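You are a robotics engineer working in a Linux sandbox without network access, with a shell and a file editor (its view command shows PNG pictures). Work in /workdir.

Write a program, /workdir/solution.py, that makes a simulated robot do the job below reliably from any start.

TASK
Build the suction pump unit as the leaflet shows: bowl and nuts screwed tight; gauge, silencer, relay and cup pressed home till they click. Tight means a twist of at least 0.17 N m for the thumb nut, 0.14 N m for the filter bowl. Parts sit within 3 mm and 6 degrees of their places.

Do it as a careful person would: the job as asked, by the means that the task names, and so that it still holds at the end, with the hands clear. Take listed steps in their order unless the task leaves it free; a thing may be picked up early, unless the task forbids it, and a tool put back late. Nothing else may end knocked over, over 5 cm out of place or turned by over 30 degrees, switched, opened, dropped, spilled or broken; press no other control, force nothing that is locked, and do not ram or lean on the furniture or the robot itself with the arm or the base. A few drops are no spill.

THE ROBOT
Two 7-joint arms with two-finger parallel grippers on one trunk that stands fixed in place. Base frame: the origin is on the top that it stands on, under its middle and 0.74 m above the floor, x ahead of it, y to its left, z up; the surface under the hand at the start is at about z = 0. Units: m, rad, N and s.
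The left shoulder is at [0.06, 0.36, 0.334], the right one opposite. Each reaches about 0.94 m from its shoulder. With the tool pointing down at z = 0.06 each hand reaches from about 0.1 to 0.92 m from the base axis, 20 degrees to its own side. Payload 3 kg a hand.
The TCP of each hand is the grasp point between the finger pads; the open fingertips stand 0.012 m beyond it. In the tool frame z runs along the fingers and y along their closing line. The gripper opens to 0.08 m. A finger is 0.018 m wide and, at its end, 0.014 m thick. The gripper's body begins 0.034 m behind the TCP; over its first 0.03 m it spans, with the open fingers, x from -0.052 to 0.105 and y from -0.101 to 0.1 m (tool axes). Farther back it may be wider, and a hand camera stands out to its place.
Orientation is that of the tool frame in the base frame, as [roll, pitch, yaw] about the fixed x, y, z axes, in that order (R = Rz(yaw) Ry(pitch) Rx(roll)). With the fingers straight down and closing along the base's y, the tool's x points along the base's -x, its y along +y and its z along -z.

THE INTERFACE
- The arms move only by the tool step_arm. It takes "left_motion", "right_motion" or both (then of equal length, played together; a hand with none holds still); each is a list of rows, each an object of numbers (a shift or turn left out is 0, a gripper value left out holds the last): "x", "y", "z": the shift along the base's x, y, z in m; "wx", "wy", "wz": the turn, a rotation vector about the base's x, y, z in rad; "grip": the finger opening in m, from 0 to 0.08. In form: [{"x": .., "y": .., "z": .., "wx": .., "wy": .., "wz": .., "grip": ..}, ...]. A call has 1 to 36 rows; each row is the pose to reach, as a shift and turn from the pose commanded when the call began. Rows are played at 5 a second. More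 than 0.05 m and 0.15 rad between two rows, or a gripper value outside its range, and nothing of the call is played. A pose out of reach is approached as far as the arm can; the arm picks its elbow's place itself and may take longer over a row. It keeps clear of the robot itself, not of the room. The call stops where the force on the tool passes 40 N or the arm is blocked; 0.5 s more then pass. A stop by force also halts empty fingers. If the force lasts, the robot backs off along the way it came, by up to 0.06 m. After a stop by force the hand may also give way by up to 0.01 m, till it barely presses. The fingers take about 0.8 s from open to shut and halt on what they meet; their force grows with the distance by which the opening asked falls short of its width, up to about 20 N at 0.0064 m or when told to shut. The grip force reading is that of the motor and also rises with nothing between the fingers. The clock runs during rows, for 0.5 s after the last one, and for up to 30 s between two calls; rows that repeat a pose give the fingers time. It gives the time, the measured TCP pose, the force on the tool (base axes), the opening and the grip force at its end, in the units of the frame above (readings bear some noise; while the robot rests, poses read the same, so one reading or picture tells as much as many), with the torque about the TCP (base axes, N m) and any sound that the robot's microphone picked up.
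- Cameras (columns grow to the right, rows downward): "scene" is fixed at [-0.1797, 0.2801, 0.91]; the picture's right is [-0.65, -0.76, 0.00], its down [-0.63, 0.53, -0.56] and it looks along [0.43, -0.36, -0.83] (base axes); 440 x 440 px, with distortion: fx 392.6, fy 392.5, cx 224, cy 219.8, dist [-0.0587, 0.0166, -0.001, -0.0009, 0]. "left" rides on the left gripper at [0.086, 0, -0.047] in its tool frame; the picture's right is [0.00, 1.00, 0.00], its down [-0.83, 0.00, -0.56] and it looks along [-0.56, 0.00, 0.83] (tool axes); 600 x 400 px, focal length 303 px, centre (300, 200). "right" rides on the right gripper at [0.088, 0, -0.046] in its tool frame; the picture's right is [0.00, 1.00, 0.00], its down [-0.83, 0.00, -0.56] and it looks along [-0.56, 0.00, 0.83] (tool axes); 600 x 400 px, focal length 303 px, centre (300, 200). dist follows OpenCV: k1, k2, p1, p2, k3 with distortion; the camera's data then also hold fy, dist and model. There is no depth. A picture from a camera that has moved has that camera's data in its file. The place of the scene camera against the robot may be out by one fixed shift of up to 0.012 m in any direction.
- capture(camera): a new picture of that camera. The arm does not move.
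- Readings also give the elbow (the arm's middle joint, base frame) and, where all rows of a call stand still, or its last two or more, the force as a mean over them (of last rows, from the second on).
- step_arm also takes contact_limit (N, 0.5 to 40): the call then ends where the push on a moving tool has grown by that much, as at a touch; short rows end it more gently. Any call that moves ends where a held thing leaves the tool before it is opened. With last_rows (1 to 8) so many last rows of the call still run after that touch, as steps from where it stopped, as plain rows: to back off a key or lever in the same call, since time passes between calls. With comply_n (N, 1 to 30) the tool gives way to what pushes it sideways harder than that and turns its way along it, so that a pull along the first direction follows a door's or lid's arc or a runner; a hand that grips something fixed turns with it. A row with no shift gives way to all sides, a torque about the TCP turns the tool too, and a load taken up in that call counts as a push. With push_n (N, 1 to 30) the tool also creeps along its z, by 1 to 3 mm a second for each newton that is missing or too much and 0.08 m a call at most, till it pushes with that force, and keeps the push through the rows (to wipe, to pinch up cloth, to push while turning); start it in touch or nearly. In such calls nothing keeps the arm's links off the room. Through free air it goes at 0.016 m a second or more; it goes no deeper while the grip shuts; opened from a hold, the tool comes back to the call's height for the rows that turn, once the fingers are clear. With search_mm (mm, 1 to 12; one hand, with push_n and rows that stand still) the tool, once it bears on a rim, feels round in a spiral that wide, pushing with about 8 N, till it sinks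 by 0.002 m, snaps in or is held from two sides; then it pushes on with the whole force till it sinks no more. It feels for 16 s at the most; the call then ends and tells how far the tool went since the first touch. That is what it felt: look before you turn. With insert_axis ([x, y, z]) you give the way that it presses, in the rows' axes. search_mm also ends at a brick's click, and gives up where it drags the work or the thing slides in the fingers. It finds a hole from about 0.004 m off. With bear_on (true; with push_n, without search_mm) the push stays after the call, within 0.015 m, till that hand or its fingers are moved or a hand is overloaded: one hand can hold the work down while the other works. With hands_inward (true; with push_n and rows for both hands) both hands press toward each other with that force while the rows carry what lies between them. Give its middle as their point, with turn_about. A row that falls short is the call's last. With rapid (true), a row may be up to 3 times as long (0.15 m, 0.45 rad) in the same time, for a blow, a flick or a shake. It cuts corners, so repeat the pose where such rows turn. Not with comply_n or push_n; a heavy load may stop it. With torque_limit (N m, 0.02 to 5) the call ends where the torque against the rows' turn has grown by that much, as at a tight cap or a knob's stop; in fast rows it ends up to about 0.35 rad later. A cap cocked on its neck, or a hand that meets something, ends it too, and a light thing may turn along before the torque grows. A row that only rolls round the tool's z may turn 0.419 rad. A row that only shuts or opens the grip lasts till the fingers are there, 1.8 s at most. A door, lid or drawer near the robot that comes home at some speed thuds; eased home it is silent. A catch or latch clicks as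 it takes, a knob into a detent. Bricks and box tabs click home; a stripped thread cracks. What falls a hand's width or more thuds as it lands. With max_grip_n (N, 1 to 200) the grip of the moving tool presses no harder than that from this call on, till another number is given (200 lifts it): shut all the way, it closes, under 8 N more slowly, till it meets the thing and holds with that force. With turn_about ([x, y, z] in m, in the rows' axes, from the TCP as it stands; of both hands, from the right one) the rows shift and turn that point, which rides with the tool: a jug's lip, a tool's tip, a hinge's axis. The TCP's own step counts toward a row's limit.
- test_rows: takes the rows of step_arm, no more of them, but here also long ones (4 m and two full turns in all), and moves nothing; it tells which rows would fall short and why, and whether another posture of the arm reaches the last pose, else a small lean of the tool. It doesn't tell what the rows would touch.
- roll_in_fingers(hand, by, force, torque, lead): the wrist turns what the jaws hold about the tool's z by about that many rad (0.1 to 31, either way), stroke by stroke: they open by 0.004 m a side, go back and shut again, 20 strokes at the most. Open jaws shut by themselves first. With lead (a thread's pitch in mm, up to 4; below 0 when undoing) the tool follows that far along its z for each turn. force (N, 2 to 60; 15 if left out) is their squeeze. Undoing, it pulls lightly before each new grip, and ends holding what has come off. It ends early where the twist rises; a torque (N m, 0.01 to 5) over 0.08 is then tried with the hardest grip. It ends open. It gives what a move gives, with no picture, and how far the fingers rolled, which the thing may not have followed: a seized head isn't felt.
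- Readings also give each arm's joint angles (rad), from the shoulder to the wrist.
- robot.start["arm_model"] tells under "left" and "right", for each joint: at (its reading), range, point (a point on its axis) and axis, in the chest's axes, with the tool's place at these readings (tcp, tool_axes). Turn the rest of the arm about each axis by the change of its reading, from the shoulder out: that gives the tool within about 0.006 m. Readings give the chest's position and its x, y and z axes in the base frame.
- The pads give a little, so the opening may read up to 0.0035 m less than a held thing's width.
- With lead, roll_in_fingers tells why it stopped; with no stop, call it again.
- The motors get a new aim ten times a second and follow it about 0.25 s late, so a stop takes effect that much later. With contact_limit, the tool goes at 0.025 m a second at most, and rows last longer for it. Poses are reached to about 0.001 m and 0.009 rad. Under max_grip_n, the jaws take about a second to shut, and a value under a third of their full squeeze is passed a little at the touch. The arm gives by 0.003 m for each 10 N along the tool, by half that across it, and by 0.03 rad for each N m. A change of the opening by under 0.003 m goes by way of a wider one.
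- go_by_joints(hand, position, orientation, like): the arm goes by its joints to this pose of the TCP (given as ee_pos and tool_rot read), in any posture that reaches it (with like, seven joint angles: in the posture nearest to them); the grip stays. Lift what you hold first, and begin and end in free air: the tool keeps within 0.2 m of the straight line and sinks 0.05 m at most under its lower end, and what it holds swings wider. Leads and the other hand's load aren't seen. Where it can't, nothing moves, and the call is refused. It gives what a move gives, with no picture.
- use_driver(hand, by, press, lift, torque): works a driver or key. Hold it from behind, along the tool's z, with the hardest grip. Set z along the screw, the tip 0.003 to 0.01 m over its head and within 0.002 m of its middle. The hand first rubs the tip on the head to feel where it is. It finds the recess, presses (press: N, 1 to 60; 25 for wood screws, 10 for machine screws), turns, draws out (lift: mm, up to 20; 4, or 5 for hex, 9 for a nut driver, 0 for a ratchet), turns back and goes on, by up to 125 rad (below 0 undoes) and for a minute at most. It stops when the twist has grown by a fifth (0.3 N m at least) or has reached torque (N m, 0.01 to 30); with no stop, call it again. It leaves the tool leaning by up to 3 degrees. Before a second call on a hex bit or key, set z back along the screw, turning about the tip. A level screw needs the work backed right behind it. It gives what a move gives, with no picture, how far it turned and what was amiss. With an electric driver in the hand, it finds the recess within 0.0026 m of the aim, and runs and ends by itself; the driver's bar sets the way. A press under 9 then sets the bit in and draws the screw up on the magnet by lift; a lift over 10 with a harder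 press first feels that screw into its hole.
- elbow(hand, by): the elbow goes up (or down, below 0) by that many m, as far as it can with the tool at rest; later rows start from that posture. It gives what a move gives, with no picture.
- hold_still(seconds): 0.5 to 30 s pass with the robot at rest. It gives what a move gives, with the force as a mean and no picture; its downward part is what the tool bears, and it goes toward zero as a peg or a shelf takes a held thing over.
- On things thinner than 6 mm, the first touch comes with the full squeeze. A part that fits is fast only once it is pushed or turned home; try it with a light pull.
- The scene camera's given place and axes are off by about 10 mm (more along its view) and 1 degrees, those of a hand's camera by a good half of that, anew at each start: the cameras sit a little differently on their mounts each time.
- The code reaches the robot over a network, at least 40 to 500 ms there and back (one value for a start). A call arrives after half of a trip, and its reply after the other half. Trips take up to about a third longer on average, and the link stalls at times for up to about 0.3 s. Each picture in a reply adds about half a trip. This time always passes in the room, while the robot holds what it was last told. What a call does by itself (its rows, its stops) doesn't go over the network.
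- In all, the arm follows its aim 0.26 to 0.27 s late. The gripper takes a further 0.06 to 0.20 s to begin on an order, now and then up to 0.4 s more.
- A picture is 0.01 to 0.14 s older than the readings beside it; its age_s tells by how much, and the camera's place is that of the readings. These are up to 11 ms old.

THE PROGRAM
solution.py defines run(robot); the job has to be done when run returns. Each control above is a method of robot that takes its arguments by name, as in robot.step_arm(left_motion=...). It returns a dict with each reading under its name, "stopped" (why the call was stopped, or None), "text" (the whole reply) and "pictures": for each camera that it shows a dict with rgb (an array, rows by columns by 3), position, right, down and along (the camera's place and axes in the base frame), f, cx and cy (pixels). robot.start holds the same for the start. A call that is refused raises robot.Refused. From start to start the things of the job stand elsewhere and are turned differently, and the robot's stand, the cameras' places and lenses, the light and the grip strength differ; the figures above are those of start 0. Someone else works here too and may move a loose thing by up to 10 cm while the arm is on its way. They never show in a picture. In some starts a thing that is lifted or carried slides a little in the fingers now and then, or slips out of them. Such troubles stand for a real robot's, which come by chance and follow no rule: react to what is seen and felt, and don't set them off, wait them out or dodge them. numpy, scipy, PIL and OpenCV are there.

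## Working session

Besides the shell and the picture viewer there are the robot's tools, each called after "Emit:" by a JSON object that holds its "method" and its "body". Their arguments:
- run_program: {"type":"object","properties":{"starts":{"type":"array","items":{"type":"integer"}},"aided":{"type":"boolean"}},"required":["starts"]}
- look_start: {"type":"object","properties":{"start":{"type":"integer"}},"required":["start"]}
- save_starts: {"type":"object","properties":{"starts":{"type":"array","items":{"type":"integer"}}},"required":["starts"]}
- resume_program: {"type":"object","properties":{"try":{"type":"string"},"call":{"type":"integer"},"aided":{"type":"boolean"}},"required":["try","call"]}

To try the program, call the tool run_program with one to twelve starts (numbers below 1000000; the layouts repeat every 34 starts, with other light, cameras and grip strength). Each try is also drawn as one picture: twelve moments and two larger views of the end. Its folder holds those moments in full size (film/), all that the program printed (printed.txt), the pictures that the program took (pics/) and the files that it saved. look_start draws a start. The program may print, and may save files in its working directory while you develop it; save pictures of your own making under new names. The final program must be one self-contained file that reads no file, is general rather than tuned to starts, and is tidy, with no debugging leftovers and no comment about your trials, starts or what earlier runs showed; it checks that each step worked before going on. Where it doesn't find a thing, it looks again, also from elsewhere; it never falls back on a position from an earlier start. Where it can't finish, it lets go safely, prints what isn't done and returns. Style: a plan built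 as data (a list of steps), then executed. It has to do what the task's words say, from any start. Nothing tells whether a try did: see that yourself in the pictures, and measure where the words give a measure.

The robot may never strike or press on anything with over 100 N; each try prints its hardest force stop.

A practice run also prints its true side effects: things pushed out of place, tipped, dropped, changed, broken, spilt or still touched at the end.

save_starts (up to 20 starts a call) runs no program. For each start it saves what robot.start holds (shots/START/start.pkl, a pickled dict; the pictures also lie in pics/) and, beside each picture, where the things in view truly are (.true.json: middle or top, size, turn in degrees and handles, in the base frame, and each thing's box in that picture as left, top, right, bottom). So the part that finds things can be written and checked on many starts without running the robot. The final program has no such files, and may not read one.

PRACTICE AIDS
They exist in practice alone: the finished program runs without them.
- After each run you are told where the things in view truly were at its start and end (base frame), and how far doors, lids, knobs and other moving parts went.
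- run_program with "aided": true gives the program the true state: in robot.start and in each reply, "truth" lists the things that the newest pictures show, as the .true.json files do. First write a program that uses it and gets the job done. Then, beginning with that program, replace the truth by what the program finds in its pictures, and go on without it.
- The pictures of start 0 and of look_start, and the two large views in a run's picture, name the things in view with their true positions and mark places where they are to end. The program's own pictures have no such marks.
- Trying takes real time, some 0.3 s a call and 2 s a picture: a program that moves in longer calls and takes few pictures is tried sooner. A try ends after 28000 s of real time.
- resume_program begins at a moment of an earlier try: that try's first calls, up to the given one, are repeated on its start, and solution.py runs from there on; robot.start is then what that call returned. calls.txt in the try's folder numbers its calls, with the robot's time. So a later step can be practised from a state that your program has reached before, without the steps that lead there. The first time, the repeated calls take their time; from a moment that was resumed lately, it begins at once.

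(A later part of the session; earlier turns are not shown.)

```bash
cd /workdir; cat src/a_geometry.py src/b_shapes.py
```

```text
"""Builds the suction pump unit with two arms.

The hand cameras find the work by fitting shape models to the edges and colours in their pictures.
Every move is checked against a model of the room, and every step of PLAN is checked before the next.
Lengths are in metres, except in the shape tables, which are in millimetres.
"""
from dataclasses import dataclass, field
from functools import cache
from itertools import product

import cv2
import numpy as np
from scipy.spatial import cKDTree
from scipy.spatial.transform import Rotation

MM = 0.001
QUARTER = np.pi / 2
UP = np.array([0.0, 0.0, 1.0])
DOWN = np.diag([-1.0, 1.0, -1.0])
inv = np.linalg.inv


class Trouble(Exception):
    """Something that was tried did not work."""


# ---------------------------------------------------------------- poses

def norm(v):
    return np.sqrt(np.einsum('...i,...i', v, v))


def unit(v):
    v = np.asarray(v, float)
    return v / np.maximum(norm(v), 1e-12)[..., None]


def turn(axis, angle):
    """Rotation about the x, y or z axis (0, 1, 2), for one angle or an array of angles."""
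    angle = np.asarray(angle, float)
    i, j = (axis + 1) % 3, (axis + 2) % 3
    m = np.zeros(angle.shape + (3, 3))
    m[..., axis, axis] = 1
    m[..., i, i] = m[..., j, j] = np.cos(angle)
    m[..., j, i] = np.sin(angle)
    m[..., i, j] = -m[..., j, i]
    return m


def frame(rot=np.eye(3), pos=(0, 0, 0)):
    """Homogeneous poses from rotations and positions."""
    rot, pos = np.asarray(rot, float), np.asarray(pos, float)
    m = np.zeros(np.broadcast_shapes(rot.shape[:-2], pos.shape[:-1]) + (4, 4))
    m[..., :3, :3], m[..., :3, 3], m[..., 3, 3] = rot, pos, 1
    return m


def shift(*pos):
    return frame(pos=pos[0] if len(pos) == 1 else pos)


def spin(angle):
    return frame(turn(2, angle))


def apply(pose, points):
    """Points carried by one pose, or by each of an array of poses."""
    origin = pose[..., None, :3, 3] if pose.ndim > 2 else pose[:3, 3]
    return np.asarray(points) @ np.swapaxes(pose[..., :3, :3], -1, -2) + origin


def rotvec(rot):
    return Rotation.from_matrix(rot).as_rotvec()


def rotmat(vec):
    return Rotation.from_rotvec(vec).as_matrix()


def angle_between(a, b):
    return np.arccos(np.clip((unit(a) * unit(b)).sum(-1), -1, 1))


def swing(a, b):
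    """The shortest rotation that takes direction a to direction b."""
    axis = np.cross(a, b)
    if norm(axis) < 1e-9:
        axis = np.cross(a, [0.6, 0.8, 0.0])
    return rotmat(unit(axis) * angle_between(a, b))


def between(a, b, t):
    """Poses at the fractions t of the straight way from pose a to pose b."""
    t = np.asarray(t, float)[:, None]
    rot = rotmat(t * rotvec(b[:3, :3] @ a[:3, :3].T)) @ a[:3, :3]
    return frame(rot, a[:3, 3] + t * (b[:3, 3] - a[:3, 3]))


# ---------------------------------------------------------------- shapes

@dataclass
class Solid:
    """A convex piece between a lower and an upper ring of corners."""
    lower: np.ndarray
    upper: np.ndarray
    paint: str
    top: str = None
    smooth: bool = False


def rod(radius, z0, z1, paint, at=(0, 0), flare=None, sides=None, phase=0.0, top=None):
    """An upright cylinder, a cone that flares to another radius, or a prism with so many sides."""
    n = sides or int(np.clip(2 * round(0.8 * radius), 12, 28))
    t = phase + 2 * np.pi * np.arange(n) / n
    ring = np.c_[np.cos(t), np.sin(t)] * (1 if sides else 1 + (np.pi / n) ** 2 / 3)
    lower = np.c_[ring * radius + at, np.full(n, z0)]
    upper = np.c_[ring * (flare or radius) + at, np.full(n, z1)]
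    return Solid(lower * MM, upper * MM, paint, top, not sides)


def slab(x0, x1, y0, y1, z0, z1, paint='grey', top=None):
    ring = np.array([[x0, y0], [x1, y0], [x1, y1], [x0, y1]], float)
    return Solid(np.c_[ring, np.full(4, z0)] * MM, np.c_[ring, np.full(4, z1)] * MM, paint, top)


def block(width, depth, z0, z1, paint, at=(0, 0)):
    return slab(at[0] - width / 2, at[0] + width / 2, at[1] - depth / 2, at[1] + depth / 2, z0, z1, paint)


def mouth(radius, z, at=(0, 0), paint='hole'):
    """The opening of a hole, drawn as a thin disc on the face."""
    return rod(radius, z - 0.03, z + 0.03, paint, at)


class Shape:
    """A rigid body made of convex solids, with its edges, its faces and points on its surface."""

    def __init__(self, *solids, spacing=0.004):
        self.solids = solids
        self.planes, self.bounds = [], []
        edges, skin, normals, paints = [], [], [], []
        for k, s in enumerate(solids):
            n = len(s.lower)
            low, high = np.roll(s.lower, -1, 0), np.roll(s.upper, -1, 0)
            sides = unit(np.cross(low - s.lower, s.upper - s.lower))
            ends = unit([np.cross(s.lower[2] - s.lower[0], s.lower[1] - s.lower[0]),
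                         np.cross(s.upper[1] - s.upper[0], s.upper[2] - s.upper[0])])
            faces = np.vstack([sides, ends])
            anchors = np.vstack([s.lower, s.lower[0], s.upper[0]])
            self.planes.append(np.c_[faces, -(faces * anchors).sum(1)].astype(np.float32))
            corners = np.vstack([s.lower, s.upper])
            self.bounds.append((corners.mean(0), norm(corners - corners.mean(0)).max()))
            for i in range(n):
                edges += [(s.lower[i], s.upper[i], sides[i - 1], sides[i], s.smooth, k),
                          (s.lower[i], low[i], ends[0], sides[i], False, k),
                          (s.upper[i], high[i], ends[1], sides[i], False, k)]
                patches = [(s.lower[i], low[i], s.upper[i], high[i], sides[i], s.paint)]
                for ring, after, normal, paint in ((s.lower, low, ends[0], s.paint),
                                                   (s.upper, high, ends[1], s.top or s.paint)):
                    patches.append((ring[i], after[i], ring.mean(0), ring.mean(0), normal, paint))
                for *quad, normal, paint in patches:
                    points = self._patch(*quad, spacing)
                    skin.append(points)
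                    normals += [normal] * len(points)
                    paints += [paint] * len(points)
        self.tail, self.head, self.face_a, self.face_b, self.smooth, self.owner = map(np.array, zip(*edges))
        skin = np.vstack(skin)
        outer = self.distance(skin) > -1e-5
        self.skin, self.normals, self.paints = skin[outer], np.array(normals)[outer], np.array(paints)[outer]
        self.corners = np.vstack([np.vstack([s.lower, s.upper]) for s in solids])
        rims = [a + np.linspace(0, 1, int(norm(b - a) / spacing) + 2)[1:-1, None] * (b - a)
                for a, b in zip(self.tail[~self.smooth], self.head[~self.smooth])]
        self.cloud = np.vstack([self.corners, self.skin] + rims)
        self.middle = (self.corners.min(0) + self.corners.max(0)) / 2
        self.radius = norm(self.corners - self.middle).max()

    @staticmethod
    def _patch(a, b, c, d, spacing):
        rows = max(1, round(norm(c + d - a - b) / 2 / spacing))
        points = []
        for v in (np.arange(rows) + 0.5) / rows:
            left, right = a + v * (c - a), b + v * (d - b)
            count = max(1, round(norm(right - left) / spacing))
            points.append(left + ((np.arange(count) + 0.5) / count)[:, None] * (right - left))
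        return np.vstack(points)

    def distance(self, points):
        """Distance of points from the body: below zero inside, never more than the true one outside."""
        flat = points.reshape(-1, 3).T.astype(np.float32)
        nearest = [(planes[:, :3] @ flat + planes[:, 3:]).max(0) for planes in self.planes]
        return np.min(nearest, 0).reshape(points.shape[:-1])

    def hides(self, eyes, points, slack=0.0004):
        """Whether the body lies between each point and its eye."""
        rays = eyes - points
        length = norm(rays)
        rays, points = (rays / length[:, None]).astype(np.float32), points.astype(np.float32)
        hidden = np.zeros(len(points), bool)
        for (centre, radius), planes in zip(self.bounds, self.planes):
            offset = centre - points
            miss = (offset * offset).sum(1) - np.maximum((offset * rays).sum(1), 0) ** 2
            near = np.flatnonzero((miss < radius ** 2) & ~hidden)
            if len(near):
                rate = planes[:, :3] @ rays[near].T
                cut = -(planes[:, :3] @ points[near].T + planes[:, 3:] + 2e-5) / np.where(rate == 0, 1e-9, rate)
                enter = np.where(rate < 0, cut, slack).max(0).clip(slack)
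                hidden[near] = enter < np.minimum(np.where(rate >= 0, cut, 9).min(0), length[near])
        return hidden


@dataclass(eq=False)
class Thing:
    """A shape at a pose."""
    name: str
    shape: Shape
    pose: np.ndarray = field(default_factory=frame)

    @property
    def centre(self):
        return apply(self.pose, self.shape.middle)

    @property
    def axis(self):
        return self.pose[:3, 2]

    def cloud(self):
        return apply(self.pose, self.shape.cloud)

    def distance(self, points):
        return self.shape.distance(apply(inv(self.pose), points))

    def at(self, pose):
        return Thing(self.name, self.shape, pose)


# ---------------------------------------------------------------- the kit

def corner_guides(at, inner, thick, length, z0, z1):
    a, b, c = inner, inner + thick, inner + thick - length
    return [slab(*sorted((at[0] + sx * x0, at[0] + sx * b)), *sorted((at[1] + sy * y0, at[1] + sy * b)), z0, z1, 'dark')
            for sx, sy in product((-1, 1), (-1, 1)) for x0, y0 in ((a, c), (c, a))]


NEST, STUD_A, STUD_B, VENT, SOCKET = (-50, 42), (-100, 42), (0, 42), (52, 42), (97.4, 42)
BARB, PORT, FILTER, VALVE = (-98, -42), (-45, -42), (24, -42), (92, -42)
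HEX = np.pi / 6
CHASSIS = Shape(
    block(240, 150, 0, 8, 'slate'), slab(-115.7, 115.7, -64, -20, 8, 25.5, 'steel'),
    rod(8.9, 25.5, 33.3, 'blue', PORT), mouth(4.5, 33.3, PORT),
    rod(12.8, 25.5, 32.5, 'steel', FILTER), rod(3.4, 32.5, 48, 'brass', FILTER),
    block(29.6, 29.6, 25.5, 36.6, 'brass', VALVE), rod(4.4, 36.6, 65.7, 'steel', VALVE),
    rod(2.9, 65.7, 81.5, 'steel', VALVE),
    rod(8, 25.5, 33.2, 'brass', BARB, sides=6, phase=HEX), rod(2.9, 33.2, 42, 'brass', BARB),
    rod(9, 8, 27.3, 'brass', VENT, sides=6, phase=HEX), rod(7, 27.3, 31.6, 'blue', VENT), mouth(3.3, 31.6, VENT),
    *[s for at in (STUD_A, STUD_B) for s in (rod(5.8, 8, 45.9, 'brass', at, sides=6, phase=HEX),
                                             rod(2.9, 45.9, 63.3, 'steel', at))],
    *corner_guides(NEST, 21.3, 3.6, 12.7, 8, 27),
    block(35.3, 35.3, 8, 14, 'dark', SOCKET), *corner_guides(SOCKET, 14.7, 2.95, 13.3, 14, 24.2))
SHAPES = {
    'rubber pad': Shape(block(40, 40, 0, 12, 'red')),
    'vacuum pump': Shape(block(40, 40, 0, 26, 'grey'), rod(14, 26, 54, 'steel'), rod(12, 54, 57, 'dark'), rod(4, 57, 60, 'dark')),
    'clamp plate': Shape(block(124, 46, 0, 5, 'blue')),
    'thumb nut': Shape(rod(12, 0, 13, 'brass')),
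    'valve coil': Shape(rod(14, 0, 30, 'dark')),
    'filter element': Shape(rod(9.5, 0, 30, 'white')),
    'filter bowl': Shape(rod(18, 0, 8, 'dark'), rod(17, 8, 48, 'glass')),
    'vacuum gauge': Shape(rod(4, 0, 18, 'brass'), rod(7.5, 18, 24, 'brass'), rod(21, 24, 41, 'dark')),
    'bronze silencer': Shape(rod(3, 0, 14, 'brass'), rod(8, 14, 44, 'bronze')),
    'relay': Shape(block(26, 26, 0, 32, 'orange')),
    'suction cup': Shape(rod(6, 0, 10, 'sky'), rod(10, 10, 20, 'sky'), rod(10, 20, 28, 'sky', flare=13))}
```

```bash
cd /workdir; cat src/c_arms.py src/d1_edges.py src/e_body.py
```

```text
# ---------------------------------------------------------------- the arms' geometry

HANDS = ('right', 'left')
OTHER = {'left': 'right', 'right': 'left'}
BASES = {'left': np.array([0.06, 0.36, 0.0]), 'right': np.array([0.06, -0.36, 0.0])}
LINKS = [frame(turn(0, twist * QUARTER), (a, 0, 0)) @ shift(0, 0, d) for twist, a, d in (
    (0, 0, 0.334), (-1, 0, 0), (1, 0, 0.316), (1, 0.0825, 0), (-1, -0.0825, 0.384), (1, 0, 0), (1, 0.088, 0))]
TOOL = frame(turn(2, np.pi), (0, 0, 0.207))
# Joint angle = reading * sign + offset.
JOINT_SIGNS = {'left': np.array([-1, 1, -1, -1, -1, -1, -1]), 'right': np.array([1, 1, 1, -1, 1, -1, 1])}
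JOINT_OFFSETS = np.array([0, 0, 0, 0, 0, np.pi, 0])

# Balls that cover each link: link, x, y, z, radius.
BALLS = np.array([
    (0, 0, -75, 0, 57), (0, 0, -20, 0, 60), (0, 0, -15, -70, 62), (0, 0, 0, -120, 60), (0, 0, 0, -170, 60),
    (1, 0, 0, 20, 60), (1, 0, 0, 75, 57), (1, 0, -70, 20, 62), (1, 0, -120, 0, 60), (1, 0, -170, 0, 58),
    (2, 0, 0, -100, 60), (2, 20, 10, -55, 60), (2, 82, 60, 0, 55), (2, 70, 25, -10, 58),
    (3, 0, 0, 20, 57), (3, 0, 0, 60, 55), (3, -50, 40, 20, 60), (3, -82, 95, 0, 60),
    (4, 0, 0, -230, 60), (4, 0, 30, -190, 52), (4, 0, 70, -140, 37), (4, 0, 80, -100, 36), (4, 0, 85, -55, 40),
    (4, 0, 80, 0, 52), (4, 0, 35, 0, 52),
    (5, 0, 0, 5, 52), (5, 45, 10, 0, 52), (5, 88, 40, 0, 50), (5, 88, -15, 0, 48),
    (6, 0, 0, 75, 48), (6, 0, 65, 82, 27), (6, 0, -65, 88, 20)], float)
BALL_LINKS, BALL_CENTRES, BALL_RADII = BALLS[:, 0].astype(int), BALLS[:, 1:4] * MM, BALLS[:, 4] * MM
HAND_BALLS = np.array([(0, y, -64, 42) for y in (-75, -25, 25, 75)] + [
    (92, 0, -54, 26), (50, 0, -75, 22), (-35, 0, -63, 32), (0, 35, -10, 32), (0, -35, -10, 32)]) * MM
# The hand as boxes in the tool frame: x0, x1, y0, y1, z0, z1. A finger's y counts from its pad.
PALM_BOXES = [(-23, 23, -102, 102, -100, -34), (-31, 31, -45, 45, -100, -70), (-52, -20, -19, 19, -83, -42),
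              (73, 107, -15, 15, -72, -35), (20, 80, -7, 7, -95, -58)]
FINGER_BOXES = [(-9, 9, 0, 14, -10, 12), (-10.5, 10.5, 6, 20, -20, -10), (-10.5, 10.5, 10, 26, -34, -20)]
WRIST_BOXES = [(-44, 44, -44, 44, -215, -100), (-28, 28, -92, -40, -150, -98), (-20, 20, 40, 85, -135, -100)]
POLE = Thing('pole', Shape(
    rod(20, 0, 1300, 'dark', (-8, 0), sides=8), rod(54, 0, 45, 'grey', (-8, 0), sides=12),
    rod(48, 45, 80, 'dark', (-8, 0), sides=8), slab(-125, 64, -30, 30, 72, 110, 'dark'), spacing=1))
FEET = Thing('feet', Shape(*[s for y in (-360, 360) for s in (
    rod(80, 0, 140, 'white', (58, y), flare=62, sides=12),
    slab(-96, 58, y - 96, y + 96, 0, 20), slab(-75, 58, y - 82, y + 82, 20, 95))], spacing=1))
RESTS = {'left': np.array([0.3, -0.9, 0, -2.0, 0, 1.3, 0]), 'right': np.array([0, -0.9, 0, -2.0, 0, 1.3, 0])}


def forward(hand, q):
    """The poses of the seven links and of the tool, for one posture or an array of postures."""
    q = np.asarray(q, float)
    pose, poses = shift(BASES[hand]), []
    for k, link in enumerate(LINKS):
        pose = pose @ link @ spin(q[..., k])
        poses.append(pose)
    return np.stack(poses + [pose @ TOOL], -3)


def inverse(hand, pose, q7):
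    """The two postures that reach a tool pose for each angle of the last joint; NaN where there is none."""
    wrist = pose @ inv(TOOL) @ spin(-q7) @ inv(LINKS[6])
    to_shoulder = BASES[hand] + LINKS[0][:3, 3] - wrist[..., :3, 3]
    offset, upper, fore = LINKS[3][0, 3], -LINKS[2][1, 3], LINKS[4][1, 3]
    a, b = np.hypot(upper, offset), np.hypot(fore, offset)
    with np.errstate(invalid='ignore'):
        q4 = (np.arccos((a * a + b * b - norm(to_shoulder) ** 2) / (2 * a * b))
              + np.arctan2(upper, offset) + np.arctan2(fore, offset) - 2 * np.pi)
        in4 = turn(2, -q4) @ [-offset, -upper, 0] - [-offset, fore, 0]
        in6 = np.einsum('...ji,...j->...i', wrist[..., :3, :3], to_shoulder)
        spread = np.arccos(in4[..., 1] / norm(in6[..., :2]))
    postures = []
    for side in (1, -1):
        q6 = (np.arctan2(in6[..., 0], in6[..., 1]) + side * spread + 1) % (2 * np.pi) - 1
        r5 = wrist[..., :3, :3] @ turn(2, -q6) @ turn(0, -QUARTER)
        in5 = np.einsum('...ji,...j->...i', r5, to_shoulder) * np.sign(in4[..., :1])
        q5 = np.arctan2(-in5[..., 1], in5[..., 0])
        r3 = r5 @ turn(2, -q5) @ turn(0, QUARTER) @ turn(2, -q4) @ turn(0, -QUARTER)
        for lean in (1, -1):
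            q1 = np.arctan2(lean * r3[..., 1, 2], lean * r3[..., 0, 2])
            q2 = lean * np.arccos(np.clip(r3[..., 2, 2], -1, 1))
            q3 = np.arctan2(lean * r3[..., 2, 1], -lean * r3[..., 2, 0])
            postures.append(np.stack([q1, q2, q3, q4, q5, q6, q7 + 0 * q1], -1))
    return np.stack(postures, -2)


def follow(hand, q, poses):
    """The postures along a row of tool poses when the joints move as little as they can."""
    q, postures = np.array(q, float), []
    for pose in poses:
        for _ in range(3):
            links = forward(hand, q)
            axes, tool = links[:7, :3, 2], links[7]
            jacobian = np.hstack([np.cross(axes, tool[:3, 3] - links[:7, :3, 3]), axes]).T
            miss = np.r_[pose[:3, 3] - tool[:3, 3], rotvec(pose[:3, :3] @ tool[:3, :3].T)]
            q = q + jacobian.T @ np.linalg.solve(jacobian @ jacobian.T + 1e-4 * np.eye(6), miss)
        postures.append(q if norm(miss[:3]) < 0.003 else q * np.nan)
    return np.array(postures)


def link_balls(links):
    carriers = links[..., BALL_LINKS, :, :]
    return np.einsum('...bij,bj->...bi', carriers[..., :3, :3], BALL_CENTRES) + carriers[..., :3, 3]


def hand_boxes(opening, fingers_only=False):
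    boxes = [] if fingers_only else list(PALM_BOXES)
    half = opening / 2 / MM
    for x0, x1, y0, y1, z0, z1 in FINGER_BOXES:
        boxes += [(x0, x1, half + y0, half + y1, z0, z1), (x0, x1, -half - y1, -half - y0, z0, z1)]
    return np.array(boxes).reshape(-1, 3, 2) * MM


def box_points(boxes, spacing):
    """Points along the edges of boxes."""
    points = []
    for box in boxes:
        ticks = [np.linspace(low, high, int((high - low) / spacing) + 2) for low, high in box]
        grid = np.stack(np.meshgrid(*ticks), -1).reshape(-1, 3)
        points.append(grid[(grid[:, :, None] == box).any(2).sum(1) >= 2])
    return np.vstack(points)


def box_distance(boxes, points):
    """Signed distance from points to the nearest of some boxes."""
    points, nearest = points.astype(np.float32), np.inf
    for box in boxes.astype(np.float32):
        x, y, z = (np.abs(points[..., k] - box[k].mean()) - (box[k, 1] - box[k, 0]) / 2 for k in range(3))
        outside = np.sqrt(np.maximum(x, 0) ** 2 + np.maximum(y, 0) ** 2 + np.maximum(z, 0) ** 2)
        nearest = np.minimum(nearest, outside + np.minimum(np.maximum(np.maximum(x, y), z), 0))
    return nearest


def arm_balls(hand, q):
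    """Centres and radii of balls that cover an arm with its hand."""
    links = forward(hand, q)
    return np.vstack([link_balls(links), apply(links[7], HAND_BALLS[:, :3])]), np.r_[BALL_RADII, HAND_BALLS[:, 3]]


class Space:
    """What one arm has to keep clear of: furniture, the things on the table, the other arm and itself.

    Gaps to the robot's own body are counted short, since its controls insist on more room there.
    """

    def __init__(self, hand, limits, furniture, things, other_q, other_hand=True):
        self.hand, self.limits, self.furniture = hand, limits, furniture
        self.points = np.vstack([t.cloud() for t in things] + [np.full((1, 3), 9.0)]).astype(np.float32)
        self.tree = cKDTree(self.points, balanced_tree=False)
        count = None if other_hand else len(BALLS) - 3
        self.balls, self.radii = (part[:count] for part in arm_balls(OTHER[hand], other_q))

    def hand_gap(self, poses, opening, load=None, reach=0.04):
        """The room round the hand, and round a load given as points in the tool frame, at each tool pose."""
        boxes = hand_boxes(opening)
        if load is not None:
            boxes = np.vstack([boxes, np.stack([load.min(0), load.max(0)], -1)[None]])
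        probes = apply(poses, box_points(boxes, 0.03))
        low, high = probes.min(1) - reach, probes.max(1) + reach
        gap = np.minimum(reach, probes[..., 2].min(1))
        for thing, margin in [(t, 0) for t in self.furniture] + [(POLE, 0.006), (FEET, 0.012)]:
            near = (gap > -0.002) & (thing.distance((low + high) / 2) < norm(high - low) / 2)
            gap[near] = np.minimum(gap[near], thing.distance(probes[near]).min(1) - margin)
        back = inv(poses)
        gap = np.minimum(gap, (box_distance(boxes, apply(back, self.balls)) - self.radii).min(1) - 0.02)
        for k in np.flatnonzero((low[:, 2] < 0.1) & (gap > -0.002)):
            near = self.points[((self.points > low[k]) & (self.points < high[k])).all(1)]
            if len(near):
                gap[k] = min(gap[k], box_distance(boxes, apply(back[k], near)).min())
        return gap

    def arm_gap(self, q):
        """The room round the arm's links in each posture."""
        links = forward(self.hand, q)
        balls = link_balls(links)
        free, far, near, inner = BALL_LINKS >= 2, BALL_LINKS >= 4, BALL_LINKS <= 1, BALL_LINKS <= 3
        gaps = [balls[:, free, 2] - BALL_RADII[free],
                self.tree.query(balls[:, far], distance_upper_bound=0.11)[0] - BALL_RADII[far],
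                POLE.distance(balls[:, free]) - BALL_RADII[free],
                FEET.distance(balls[:, far]) - BALL_RADII[far] - 0.035,
                (norm(balls[:, :, None] - self.balls) - self.radii).min(2) - BALL_RADII - 0.01,
                (norm(balls[:, far, None] - balls[:, None, near]) - BALL_RADII[near]).min(2) - BALL_RADII[far] - 0.005,
                box_distance(hand_boxes(0.08), apply(inv(links[:, 7]), balls[:, inner])) - BALL_RADII[inner] - 0.015]
        return np.hstack(gaps + [thing.distance(balls) - BALL_RADII for thing in self.furniture]).min(1)

    def joint_room(self, q):
        return np.nan_to_num(np.minimum(q - self.limits[0], self.limits[1] - q), nan=-1).min(-1)

    def strain(self, q):
        """How awkward each posture is: twisted, near a joint's end or near a straight wrist."""
        room = np.minimum(q - self.limits[0], self.limits[1] - q)
        tight = np.maximum(0, 1 - room / [0.4, 0.3, 0.4, 0.2, 0.4, 0.4, 0.4])
        twist = q ** 2 @ [0.03, 0, 0.3, 0, 0.15, 0, 0.01]
        return twist + 2 * (tight ** 2).sum(-1) + 4 * np.maximum(0, q[..., 3] + 0.9) ** 2

    def postures(self, pose, margin=0.012):
        """Postures that reach a pose with the links in the clear, the best first, and their costs."""
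        q7 = np.arange(self.limits[0, 6] + 0.05, self.limits[1, 6] - 0.05, 0.06)
        q = inverse(self.hand, pose, q7).reshape(-1, 7)
        q = q[self.joint_room(q) > 0.04]
        q = q[np.argsort(self.strain(q))[:40]]
        if not len(q):
            return q, np.zeros(0)
        gap = self.arm_gap(q)
        cost = self.strain(q) + 2 * np.maximum(0, 1 - gap / 0.05) ** 2
        order = [k for k in np.argsort(cost) if gap[k] > margin]
        return q[order], cost[order]

    def route(self, start, goal, opening, load=None):
        """Postures to pass on the way from start to goal, the goal included; None where there is no way."""
        def slack(q):
            hand = self.hand_gap(forward(self.hand, q)[:, 7], opening, load)
            return np.minimum(hand - 0.03, self.arm_gap(q) - 0.02)

        ends = np.array([start, goal])
        allowed = np.minimum(slack(ends), 0) - 0.002

        def clear(a, b):
            q = np.linspace(a, b, int(np.abs(b - a).max() / 0.05) + 2)
            away = np.abs(q[:, None] - ends).max(2)
            need = np.minimum((allowed + 0.02 * np.maximum(away - 0.3, 0)).min(1), 0)
            return all((slack(q[k::4]) >= need[k::4]).all() for k in (2, 0, 1, 3) if len(q) > k)

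        if clear(start, goal):
            return [goal]
        random = np.random.default_rng(0)
        trees = [[[start]], [[goal]]]
        lifted = [follow(self.hand, q, shift(np.outer([0.04, 0.08, 0.12], UP)) @ forward(self.hand, q)[7])[-1]
                  for q in ends]
        for attempt in range(120):
            side = attempt % 2
            tree = trees[side]
            if attempt < 2:
                path, via = tree[0], lifted[side]
            else:
                path = tree[random.integers(len(tree))]
                via = path[-1] + random.uniform(0, 0.7) * (ends[1 - side] - path[-1]) + random.normal(0, 0.3, 7)
                via[1] -= 0.15
            if self.joint_room(via) < 0.08 or slack(via[None])[0] < 0 or not clear(path[-1], via):
                continue
            tree.append(path + [via])
            for far in sorted(trees[1 - side], key=lambda p: len(p) + norm(p[-1] - via))[:3]:
                if clear(via, far[-1]):
                    way = tree[-1] + far[::-1]
                    return (way[::-1] if side else way)[1:]
        return None


# ---------------------------------------------------------------- pictures and edges

MOUNT = frame(np.array([[0, 1, 0], [-0.8266, 0, -0.563], [-0.563, 0, 0.8266]]).T, (0.087, 0, -0.0465))


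def sample(image, uv):
    """Bilinear samples of an image at points of any array shape."""
    flat = (uv.reshape(-1, 2) - 0.5).astype(np.float32)
    padded = np.vstack([flat, np.zeros((-len(flat) % 512 or 512, 2), np.float32)]).reshape(-1, 512, 2)
    values = cv2.remap(image, padded, None, cv2.INTER_LINEAR, borderMode=cv2.BORDER_REPLICATE)
    return values.reshape((-1,) + image.shape[2:])[:len(flat)].reshape(uv.shape[:-1] + image.shape[2:])


class View:
    """One picture of a hand camera. The camera's true place is its given one times its correction."""

    def __init__(self, picture, hand, corrections, opening=0.08):
        self.hand, self.corrections, self.opening = hand, corrections, opening
        self.rgb = np.asarray(picture['rgb'], np.uint8)
        axes = np.array([picture['right'], picture['down'], picture['along']], float).T
        self.given = frame(Rotation.from_matrix(axes).as_matrix(), picture['position'])
        self.focal, self.centre = picture['f'], np.array([picture['cx'], picture['cy']])
        self.size = np.array(self.rgb.shape[1::-1])
        self.image = cv2.GaussianBlur(self.rgb.astype(np.float32), (0, 0), 0.6)

    @property
    def pose(self):
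        return self.given @ self.corrections[self.hand]

    @property
    def eye(self):
        return self.pose[:3, 3]

    def project(self, points):
        local = (points - self.eye) @ self.pose[:3, :3]
        return local[..., :2] / np.maximum(local[..., 2:], 1e-4) * self.focal + self.centre

    def rays(self, uv):
        flat = (np.asarray(uv, float) - self.centre) / self.focal
        return unit(np.concatenate([flat, np.ones(flat.shape[:-1] + (1,))], -1)) @ self.pose[:3, :3].T

    def on_level(self, uv, z):
        rays = self.rays(uv)
        return self.eye + rays * ((z - self.eye[2]) / np.minimum(rays[..., 2:], -1e-3))

    def shows(self, points, occluders=(), border=3):
        """Whether each point is in the picture and hidden neither by the fingers nor by the occluders."""
        uv = self.project(points)
        seen = ((uv > border) & (uv < self.size - border)).all(-1)
        fingers = Thing('fingers', finger_shape(round(self.opening, 3)), self.given @ inv(MOUNT))
        for thing in (fingers, *occluders):
            index = np.flatnonzero(seen)
            back = inv(thing.pose)
            seen[index] = ~thing.shape.hides(apply(back, self.eye), apply(back, points[index]))
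        return seen


@cache
def finger_shape(opening):
    boxes = hand_boxes(opening, fingers_only=True) / MM + [-1.5, 1.5]
    return Shape(*[slab(*box.ravel()) for box in boxes], spacing=1)


def outline(view, thing, occluders=(), pitch=3.0):
    """Points on the edges of a thing that the view shows, with the edges' directions, in the thing's frame."""
    shape = thing.shape
    eye = apply(inv(thing.pose), view.eye)
    sight = unit(eye - shape.tail)
    a, b = (shape.face_a * sight).sum(1) > 0, (shape.face_b * sight).sum(1) > 0
    index = np.flatnonzero(np.where(shape.smooth, a != b, a | b))
    tail, head = shape.tail[index], shape.head[index]
    length = norm(view.project(apply(thing.pose, head)) - view.project(apply(thing.pose, tail)))
    ends = np.cumsum(np.minimum(length, 400))
    marks = np.arange(pitch / 2, ends[-1], pitch)
    which = np.searchsorted(ends, marks)
    t = (ends[which] - marks) / np.minimum(length[which], 400)
    points = tail[which] + t[:, None] * (head - tail)[which]
    seen = view.shows(apply(thing.pose, points), (thing, *occluders))
    return points[seen], unit(head - tail)[which][seen], index[which][seen]


def across(view, points, directions):
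    """Pixel places of edge points, the edges' normals there, and the normal shift in pixels per metre of motion."""
    rot = view.pose[:3, :3]
    local, along = (points - view.eye) @ rot, directions @ rot
    flat = local[..., :2] / local[..., 2:]
    tangent = unit(along[..., :2] - flat * along[..., 2:])
    normal = np.stack([-tangent[..., 1], tangent[..., 0]], -1)
    slope = np.concatenate([normal, -(normal * flat).sum(-1, keepdims=True)], -1) * view.focal / local[..., 2:]
    return flat * view.focal + view.centre, normal, slope @ rot.T


def contrast(a, b):
    """How clearly two colours differ, from 0 to 1."""
    step = norm(a - b) / (12 + np.minimum(norm(a), norm(b)) * 0.06)
    return step ** 2 / (1 + step ** 2)


def find_edges(view, uv, normal, reach):
    """For each point the offset along its normal to the likeliest edge, and that edge's weight."""
    count = int(2 * reach) + 3
    offsets = np.arange(-count, count + 1) * 0.5
    line = sample(view.image, uv[:, None] + offsets[:, None] * normal[:, None])
    rise, offsets = norm(line[:, 2:] - line[:, :-2]), offsets[2:-2]
    before, peak, after = rise[:, :-2], rise[:, 1:-1], rise[:, 2:]
    weight = contrast(line[:, 4:], line[:, :-4]) * ((peak >= before) & (peak > after))
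    best = (weight * (1 + 0.15 * np.log1p(peak)) * np.exp(-(offsets / reach) ** 2)).argmax(1)
    pick = np.arange(len(uv)), best
    nudge = (before[pick] - after[pick]) / np.minimum(before[pick] - 2 * peak[pick] + after[pick], -1e-6) / 4
    return offsets[best] + np.clip(nudge, -0.25, 0.25), weight[pick]


def edge_equations(view, thing, model, reach):
    """Edge points, their pixel slopes, the misses in pixels and robust weights for one thing in one view."""
    points = apply(thing.pose, model[0])
    uv, normal, slope = across(view, points, model[1] @ thing.pose[:3, :3].T)
    miss, weight = find_edges(view, uv, normal, reach)
    return points, slope, miss, weight / (1 + (miss / (0.4 * reach)) ** 2)


def nudged(pose, twist, pivot):
    """A pose shifted by twist[:3] and turned by twist[3:] about a pivot."""
    return frame(rotmat(twist[3:]), pivot + twist[:3]) @ shift(-pivot) @ pose


# ---------------------------------------------------------------- the robot

class Body:
    """The robot's controls and its latest readings."""

    def __init__(self, robot):
        self.robot, self.reading = robot, robot.start
        self.limits = {h: np.sort(np.array(robot.start['arm_model'][h]['range']).T * JOINT_SIGNS[h] + JOINT_OFFSETS, 0)
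                       for h in HANDS}

    def call(self, control, **arguments):
        try:
            reply = getattr(self.robot, control)(**arguments)
        except self.robot.Refused as refusal:
            raise Trouble(f'{control} was refused: {refusal}') from None
        if 'clock' in reply:
            self.reading = reply
        return reply

    def joints(self, hand):
        return np.array(self.reading[hand + '_joint angles']) * JOINT_SIGNS[hand] + JOINT_OFFSETS

    def pose(self, hand):
        rot = Rotation.from_euler('xyz', self.reading[hand + '_tool_rot']).as_matrix()
        return frame(rot, self.reading[hand + '_ee_pos'])

    def opening(self, hand):
        return self.reading[hand + '_opening']

    def force(self, hand):
        return np.array(self.reading[hand + '_force'])

    def swing_to(self, hand, q):
        """Goes by the joints, in pieces short enough for the robot to take the way as planned."""
        start = self.joints(hand)
        for pieces in range(1, 7):
            stops = np.linspace(start, q, 8 * pieces + 1)
            track = forward(hand, stops)[:, 7, :3, 3]
            legs = [track[8 * k:8 * k + 9] for k in range(pieces)]
            if all(norm(leg - np.linspace(leg[0], leg[-1], 9)).max() < 0.12
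                   and leg[:, 2].min() > leg[[0, -1], 2].min() - 0.03 for leg in legs):
                break
        for stop in stops[8::8]:
            pose = forward(hand, stop)[7]
            reply = self.call('go_by_joints', hand=hand, position=pose[:3, 3].tolist(),
                              orientation=Rotation.from_matrix(pose[:3, :3]).as_euler('xyz').tolist(),
                              like=((stop - JOINT_OFFSETS) * JOINT_SIGNS[hand]).tolist())
            if reply['stopped']:
                raise Trouble(reply['stopped'])
```

```bash
cd /workdir; cat src/x_collect.py dev.py viz.py truth.py fake.py mk.sh t2.py
```

```text
import pickle,time
def camera_poses(target,distance,headings,tilts,leans=(0,)):
    h,t,l=np.array(list(product(headings,tilts,leans))).T
    R=turn(2,h)@turn(0,l)@turn(1,0.598-t)@DOWN
    return frame(R,np.array(target)-R@(MOUNT[:3,2]*distance+MOUNT[:3,3]))
def run(robot):
    b=Body(robot);LOG=open('log.txt','w')
    def log(*a): print(*a,file=LOG,flush=True)
    T=[]
    def note(r):
        for t in r.get('truth') or []:
            if 'size' not in t: continue
            old=[u for u in T if u['name']==t['name'] and (norm(np.array(u['centre'])-t['centre'])<.02 or not('nut' in t['name'] or 'plug' in t['name']))]
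            for u in old: T.remove(u)
            T.append(t)
    note(robot.start)
    def get(n): return [t for t in T if t['name']==n]
    def tpose(t): return frame(turn(2,np.radians(t['yaw'])),np.array(t['centre'])-[0,0,t['size'][2]/2])
    py=get('clamp plate')[0]['centre'][1];wy=py-0.67
    ch=Thing('c',CHASSIS,tpose(get('pump chassis')[0]))
    wedge=Solid(np.array([[.47,-1.2,0],[.9,-1.2,0],[.9,py+.15,0],[.47,py+.15,0]]),np.array([[.66,-1.2,.32],[.9,-1.2,.32],[.9,py+.15,.32],[.66,py+.15,.32]]),'white')
    furn=[Thing('wall',Shape(slab(-1000,1000,-2000,wy*1000,0,1500),slab(740,1000,-2000,2000,0,1500),wedge,slab(450,700,py*1e3+100,2000,0,110),spacing=1))]
    low=Thing('low',Shape(slab(-100,700,-1200,600,0,50),spacing=1))
    def space(h): return Space(h,b.limits[h],furn,[ch],b.joints(OTHER[h]))
    def travel(h,qs):
        s=space(h);s.furniture=furn+[low]
        for q in qs[:4]:
            way=s.route(b.joints(h),q,0.08)
            if way is None: log('no route');continue
            try:
                for v in way: b.swing_to(h,v)
            except Trouble as e: log(e,np.round(q,2),s.arm_gap(q[None]));continue
            return True
    def goto(h,poses,pen=None,target=None):
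        if abs(b.joints(OTHER[h])-RESTS[OTHER[h]]).max()>.4: travel(OTHER[h],[RESTS[OTHER[h]]])
        s=space(h);s.furniture=furn+[low];best=[]
        pen=np.zeros(len(poses)) if pen is None else pen
        if target is not None:
            eyes=(poses@MOUNT)[:,:3,3];X=np.tile(target,(len(poses),1))
            pen=pen+100*(FEET.shape.hides(eyes,X)|POLE.shape.hides(eyes,X))
        pen=pen+100*(s.hand_gap(poses,0.08)<.02)
        for k in np.argsort(pen+.15*angle_between(poses[:,:3,0],b.pose(h)[:3,0])):
            if pen[k]>50 or len(best)>=6: break
            q,c=s.postures(poses[k],0.02)
            if len(q):
                c=c+0.3*np.abs(q-b.joints(h)).max(1)+pen[k]
                best.append((c.min(),q[c.argmin()]))
        if travel(h,[q for c,q in sorted(best,key=lambda e:e[0])]): return True
        log('cannot',h,poses[0][:3,3].round(2));return False
    shots=[]
    def snap(h,tag):
        r=robot.capture(camera=h);note(r);p=dict(r['pictures'][h])
        cv2.imwrite(f'v{len(shots):02d}.png',p.pop('rgb')[...,::-1])
        shots.append(dict(tag=tag,cam=h,pic=p,truth=r.get('truth'),state={k:v for k,v in b.reading.items() if k not in('pictures','truth')}))
        return True
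    def look(h,tag,*a):
        return goto(h,*a) and snap(h,tag)
    t0=time.time();ALL=np.arange(12)*np.pi/6
    def pref(P,t):
        return 2*np.abs(angle_between(-(P@MOUNT)[:,:3,2],UP)-t)
    def survey(h,x,y,hd=ALL):
        P=camera_poses((x,y,0),.35,hd,(0,-.25,.25,.5,.7),(0,.35,-.35));look(h,'survey',P,pref(P,0),(x,y,.02))
    def around(h,tag,c,dists,n,tilt,dirs):
        for k in range(n):
            P=np.vstack([camera_poses(c,d,ALL,(.1,.35,.6,.85),(0,.4,-.4)) for d in dists]);A=(P@MOUNT)[:,:3,2]
            pen=pref(P,tilt)+8*(norm((P@MOUNT)[:,:3,3]-c)-dists[0])
            for a in dirs: pen+=3*np.maximum(0,.9-angle_between(A,a[:3,2]))+np.maximum(0,1.2-angle_between(P[:,:3,1],a[:3,0]))
            if not look(h,tag,P,pen,c): return k
            dirs.append(b.pose(h)@MOUNT)
        return n
    try:
        for h in HANDS: snap(h,'start')
        look('right','wall',camera_poses((.3,-.6,0),.45,[-QUARTER],(.7,.85)))
        look('right','leaflet',camera_poses((.5,-.2,0),.45,[0],(.5,.6)))
        c=ch.centre-[0,0,.02]
        around('right','chassis',c,(.23,.28,.34),4,.55,[])
        y=-.1
        while y>wy+.05:
            survey('right',.37,y,[0,-.5,-QUARTER]);y-=.3
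        survey('right',.12,-.15);survey('right',.12,max(wy+.08,-.6))
        if wy<-.8: survey('right',.12,wy+.15)
        rest=[]
        def small(t): return t['name'] in SHAPES
        for t in [t for t in T if small(t) and t['centre'][1]<-.05]:
            dirs=[];n=around('right','close '+t['name'],np.array(t['centre']),(.16,.2,.25),2,.6,dirs)
            if n<2: rest.append((t,2-n,dirs))
        survey('left',.37,.18,[0]);survey('left',.12,.13)
        look('left','panel',camera_poses((.48,py+.28,0),.3,[0,.5,-.5],(.5,.7)))
        around('left','chassis',c,(.23,.28,.34,.42),4,.55,[])
        for t,n,dirs in rest+[(t,2,[]) for t in T if small(t) and t['centre'][1]>=-.05]:
            around('left','close '+t['name'],np.array(t['centre']),(.16,.2,.25),n,.6,dirs)
    finally:
        pickle.dump(dict(shots=shots,things=T,arm=robot.start['arm_model']),open('meta.pkl','wb'))
        print('real %.0f cpu %.0f'%(time.time()-t0,time.process_time()))
import os
os.environ["OMP_NUM_THREADS"]=os.environ["OPENBLAS_NUM_THREADS"]="1"
import numpy as np,cv2,glob,json,os,pickle,sys,time
np.set_printoptions(precision=3,suppress=True,linewidth=200)
for f in sorted(glob.glob('/workdir/src/[a-w]*_*.py')): exec(compile(open(f).read(),f,'exec'))
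from viz import runpics,load,grid
import truth as TR
def draw(view,things,S=2,occ=True,crop=None,gain=1.3,col=(0,255,0),flip=True):
    im=cv2.resize(cv2.convertScaleAbs(view.rgb[...,::-1],alpha=gain),None,fx=S,fy=S,interpolation=cv2.INTER_CUBIC)
    for t in things:
        p=outline(view,t,[o for o in things if o is not t] if occ else (),pitch=4/S)[0]
        for u,v in np.floor(view.project(apply(t.pose,p))*S).astype(int): im[v,u]=col
    if crop is not None:
        u,v=np.clip((view.project(crop[0])*S).astype(int),0,view.size*S);r=int(crop[1])
        im=cv2.copyMakeBorder(im,r,r,r,r,0)[v:v+2*r,u:u+2*r]
    return im[::-1,::-1].copy() if flip else im
def dimfit(build,par,items,reaches,free,pose_dofs=6,cam=True,verbose=True,prior=2.0,viewnoise=False):
    """items: list of (pose holder Thing, [views], pose dof mask). par: dict of mm values. Bundle with numeric shape jacobians."""
    keys=list(free);p0=dict(par)
    cams=[]
    for t,vs,_ in items:
        for v in vs:
            if not any(c[0] is v.corrections and c[1]==v.hand for c in cams): cams.append((v.corrections,v.hand))
    for reach in reaches:
        sh=Shape(*build(par),spacing=1);dsh=[]
        for k in keys:
            s=Shape(*build({**par,k:par[k]+0.01}),spacing=1)
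            if len(s.tail)!=len(sh.tail): s=Shape(*build({**par,k:par[k]-0.01}),spacing=1);dsh.append(((sh.tail-s.tail)/.01,(sh.head-s.head)/.01))
            else: dsh.append(((s.tail-sh.tail)/.01,(s.head-sh.head)/.01))
        N=len(keys)+6*len(items)+6*len(cams);H=np.zeros((N,N));g=np.zeros(N);E=[]
        for i,(t,vs,mask) in enumerate(items):
            t.shape=sh
            for v in vs:
                m=outline(v,t,pitch=2)
                if len(m[0])<10: continue
                X,sl,miss,w=edge_equations(v,t,m,reach)
                J=np.zeros((len(X),N));f=(norm(m[0]-sh.tail[m[2]])/norm(sh.head-sh.tail)[m[2]])[:,None]
                for j,(a,b) in enumerate(dsh): J[:,j]=(((a[m[2]]*(1-f)+b[m[2]]*f)@t.pose[:3,:3].T)*sl).sum(1)
                o=len(keys)+6*i;J[:,o:o+6]=np.c_[sl,np.cross(X-t.centre,sl)]*mask
                if cam:
                    o=len(keys)+6*len(items)+6*[c[0] is v.corrections and c[1]==v.hand for c in cams].index(True);R=v.pose[:3,:3]
                    J[:,o:o+6]=-np.c_[sl@R,np.cross(X-v.eye,sl)@R]
                H+=J.T@(J*w[:,None]);g+=J.T@(w*miss);E.append(np.sqrt((w*miss**2).sum()/w.sum()))
        d=np.r_[np.full(len(keys),1/prior**2),np.tile([1e3]*3+[1]*3,len(items)),np.tile([1e4]*3+[1e4]*3,len(cams))]
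        x=np.linalg.solve(H+np.diag(d),g)
        for j,k in enumerate(keys): par[k]+=x[j]
        for i,(t,_,_) in enumerate(items): t.pose=nudged(t.pose,x[len(keys)+6*i:][:6],t.centre)
        for i,(c,h) in enumerate(cams):
            y=x[len(keys)+6*len(items)+6*i:][:6];c[h]=c[h]@frame(rotmat(y[3:]),y[:3])
    if verbose: print('rms',np.round(np.mean(E),2),{k:round(float(par[k]),2) for k in keys})
    return par
def crop(view,X,r,S=4,gain=1.4):
    return draw(view,[],S=S,crop=(np.array(X,float),r*S),gain=gain)
import numpy as np,cv2
def proj(p,X):
    X=np.atleast_2d(X)-p['position']
    z=X@p['along'];x=X@p['right']/z;y=X@p['down']/z
    if 'dist' in p:
        k1,k2,p1,p2,_=p['dist'];r=x*x+y*y;g=1+k1*r+k2*r*r
        x,y=x*g+2*p1*x*y+p2*(r+2*x*x),y*g+p1*(r+2*y*y)+2*p2*x*y
    return np.c_[x*p['f']+p['cx'],y*p.get('fy',p['f'])+p['cy']]
def ray(p,uv):
    uv=np.atleast_2d(np.array(uv,float))
    x=(uv[:,0]-p['cx'])/p['f'];y=(uv[:,1]-p['cy'])/p.get('fy',p['f'])
    if 'dist' in p:
        u=cv2.undistortPoints(np.c_[x,y][:,None],np.eye(3),np.array(p['dist'],float))[:,0];x,y=u.T
    d=x[:,None]*p['right']+y[:,None]*p['down']+p['along']
    return d/np.linalg.norm(d,axis=1)[:,None]
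def onplane(p,uv,z=0):
    d=ray(p,uv);return p['position']+d*((z-p['position'][2])/d[:,2])[:,None]
def ortho(p,x0,x1,y0,y1,z=0,res=0.001):
    xs=np.arange(x1,x0,-res);ys=np.arange(y1,y0,-res)
    X,Y=np.meshgrid(xs,ys,indexing='ij')
    P=np.c_[X.ravel(),Y.ravel(),np.full(X.size,z)]
    uv=proj(p,P).astype(np.float32);uv[(P-p['position'])@p['along']<0.01]=-10
    uv=uv.reshape(*X.shape,2)
    return cv2.remap(p['rgb'][...,::-1].copy(),uv[...,0],uv[...,1],cv2.INTER_CUBIC)
def circ(c,r,n=40):
    t=np.linspace(0,2*np.pi,n);return np.array(c)+r*np.c_[np.cos(t),np.sin(t),0*t]
def boxl(lo,hi):
    c=[np.array([x,y,z]) for x in (lo[0],hi[0]) for y in (lo[1],hi[1]) for z in (lo[2],hi[2])]
    return [np.array([c[i],c[j]]) for i in range(8) for j in range(i) if bin(i^j).count('1')==1]
def overlay(p,lines,S=3,col=(0,255,0)):
    im=cv2.resize(p['rgb'][...,::-1],None,fx=S,fy=S,interpolation=cv2.INTER_CUBIC)
    for l in lines:
        cv2.polylines(im,[np.round((proj(p,l)*S-.5)*16).astype(np.int32)],False,col,1,cv2.LINE_AA,4)
    return im
def grid(ims,n):
    h=max(i.shape[0] for i in ims);w=max(i.shape[1] for i in ims)
    ims=[cv2.copyMakeBorder(i,0,h-i.shape[0],0,w-i.shape[1],0) for i in ims]
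    ims+=[ims[0]*0]*(-len(ims)%n)
    return np.vstack([np.hstack(ims[k:k+n]) for k in range(0,len(ims),n)])
import pickle,glob
def load(f): return pickle.load(open(f,'rb'))
def bgr(p,gain=1.0): return cv2.convertScaleAbs(p['rgb'][...,::-1],alpha=gain)
import json,os
def runpics(d,cams=('left','right')):
    out=[]
    for f in sorted(glob.glob(f'/workdir/runs/{d}/pics/*.png')):
        n=os.path.basename(f)[:-4];cam=n.split('_')[1]
        if cam not in cams: continue
        p={k:(np.array(v) if isinstance(v,list) else v) for k,v in json.load(open(f[:-4]+'.json')).items()}
        p['rgb']=cv2.imread(f)[...,::-1].copy();p['cam']=cam;p['n']=int(n.split('_')[0]);out.append(p)
    return out
import json,pickle,numpy as np
def truth(i):
    return json.load(open(f'/workdir/shots/{i}/pics/000_scene.true.json'))['things']
def start(i):
    return pickle.load(open(f'/workdir/shots/{i}/start.pkl','rb'))
"""Kinematic stand-in for the robot, for dry runs."""
from dev import *
class Fake:
    class Refused(Exception): pass
    def __init__(s,i):
        s.start=TR.start(i);s.start['truth']=TR.truth(i);s.r={k:v for k,v in s.start.items() if k!='pictures'};s.n=0
    def q(s,h): return np.array(s.r[h+'_joint angles'])*JOINT_SIGNS[h]+JOINT_OFFSETS
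    def set(s,h,q):
        P=forward(h,q)[7];s.r=dict(s.r);s.n+=1
        s.r.update({h+'_joint angles':((q-JOINT_OFFSETS)*JOINT_SIGNS[h]).tolist(),h+'_ee_pos':P[:3,3].tolist(),h+'_tool_rot':Rotation.from_matrix(P[:3,:3]).as_euler('xyz').tolist(),'stopped':None,'text':''})
        return s.r
    def go_by_joints(s,hand,position,orientation,like): return s.set(hand,np.array(like)*JOINT_SIGNS[hand]+JOINT_OFFSETS)
    def capture(s,camera): return dict(pictures={camera:s.start['pictures'][camera]},truth=None)
#!/bin/sh
# usage: mk.sh [extra file]
cd /workdir && cat src/[a-w]*_*.py $@ > solution.py && python3 -c "import solution"
from dev import *
C,T=load('c0.pkl')
V=[View(load(f'runs/005_start0/ch_{i:02d}.pkl')['pic'],'right',C) for i in (0,1,2,3,4,5,9,10,11)]
def corners(cx,cy,inner,thick,length,z0,z1,paint):
    out=[]
    for sx,sy in product((-1,1),(-1,1)):
        a,b,c=inner,inner+thick,inner+thick-length
        out.append(slab(*sorted((cx+sx*a,cx+sx*b)),*sorted((cy+sy*c,cy+sy*b)),z0,z1,paint))
        out.append(slab(*sorted((cx+sx*c,cx+sx*b)),*sorted((cy+sy*a,cy+sy*b)),z0,z1,paint))
    return out
def build(p):
    g=type('g',(),p);B=g.bz;M=g.mz
    s=[block(240,150,0,B,'slate'),slab(-g.mx,g.mx,g.my0,g.my1,B,M,'steel'),
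    rod(g.gr,M,g.gz,'blue',(g.gx,g.gy)),mouth(g.gh,g.gz,(g.gx,g.gy)),
    rod(g.fr,M,g.fz,'steel',(g.fx,g.fy)),rod(g.pr,g.fz,g.pz,'brass',(g.fx,g.fy)),
    block(g.vw,g.vw2,M,g.vz,'brass',(g.vx,g.vy)),rod(g.vr,g.vz,g.vz2,'steel',(g.vx,g.vy)),rod(g.vr2,g.vz2,g.vz3,'steel',(g.vx,g.vy)),
    rod(g.cr,M,g.cz,'brass',(g.cx,g.cy),sides=6,phase=g.cph/10),rod(g.cr2,g.cz,g.cz2,'brass',(g.cx,g.cy)),
    rod(g.sr,B,g.sz,'brass',(g.sx,g.sy),sides=6,phase=g.sph/10),rod(g.sr2,g.sz,g.sz2,'blue',(g.sx,g.sy)),mouth(g.sh,g.sz2,(g.sx,g.sy))]
    for at in ((g.ax,g.ay),(g.bx,g.by)):
        s+=[rod(g.ar,B,g.az,'brass',at,sides=6,phase=g.aph/10),rod(g.ar2,g.az,g.az2,'steel',at)]
    s+=corners(g.nx,g.ny,g.ni,g.nt,g.nl,B,g.nz,'dark')
    s+=[block(2*(g.ri+g.rt),2*(g.ri+g.rt),B,g.rz0,'dark',(g.rx,g.ry))]+corners(g.rx,g.ry,g.ri,g.rt,g.rl,g.rz0,g.rz,'dark')
    return s
par=dict(bz=8,mz=26,mx=116,my0=-64,my1=-20,gr=8,gz=32,gx=-45,gy=-42,gh=4,fr=12,fz=32,fx=25,fy=-42,pr=3,pz=47,vw=30,vw2=30,vz=36,vx=93,vy=-42,vr=4.5,vz2=66,vr2=3,vz3=82,
cr=7,cz=32,cx=-99,cy=-42,cph=5.2,cr2=2.5,cz2=42,sr=8,sz=26,sx=52,sy=42,sph=5.2,sr2=6,sz2=31,sh=3,ax=-100,ay=42,bx=0,by=42,ar=5,az=46,aph=5.2,ar2=3,az2=63,nx=-50,ny=42,ni=21,nt=3,nl=13,nz=24,rx=97,ry=42,ri=14,rt=4,rl=13,rz0=14,rz=22)
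ch=Thing('c',Shape(*build(par),spacing=1),T)
dimfit(build,par,[(ch,V,np.array([1,1,0,0,0,1]))],[3,3,2],[])
dimfit(build,par,[(ch,V,np.array([1,1,0,0,0,1]))],[4,3,3,3,2,2,2,1.5,1.5],list(par))
print(C['right'],ch.pose)
pickle.dump((C,ch.pose,par),open('c1.pkl','wb'))
cv2.imwrite('pics/a.png',grid([draw(V[i],[ch],S=3,gain=1.6)[200:,300:1600] for i in (1,8)],1))
```

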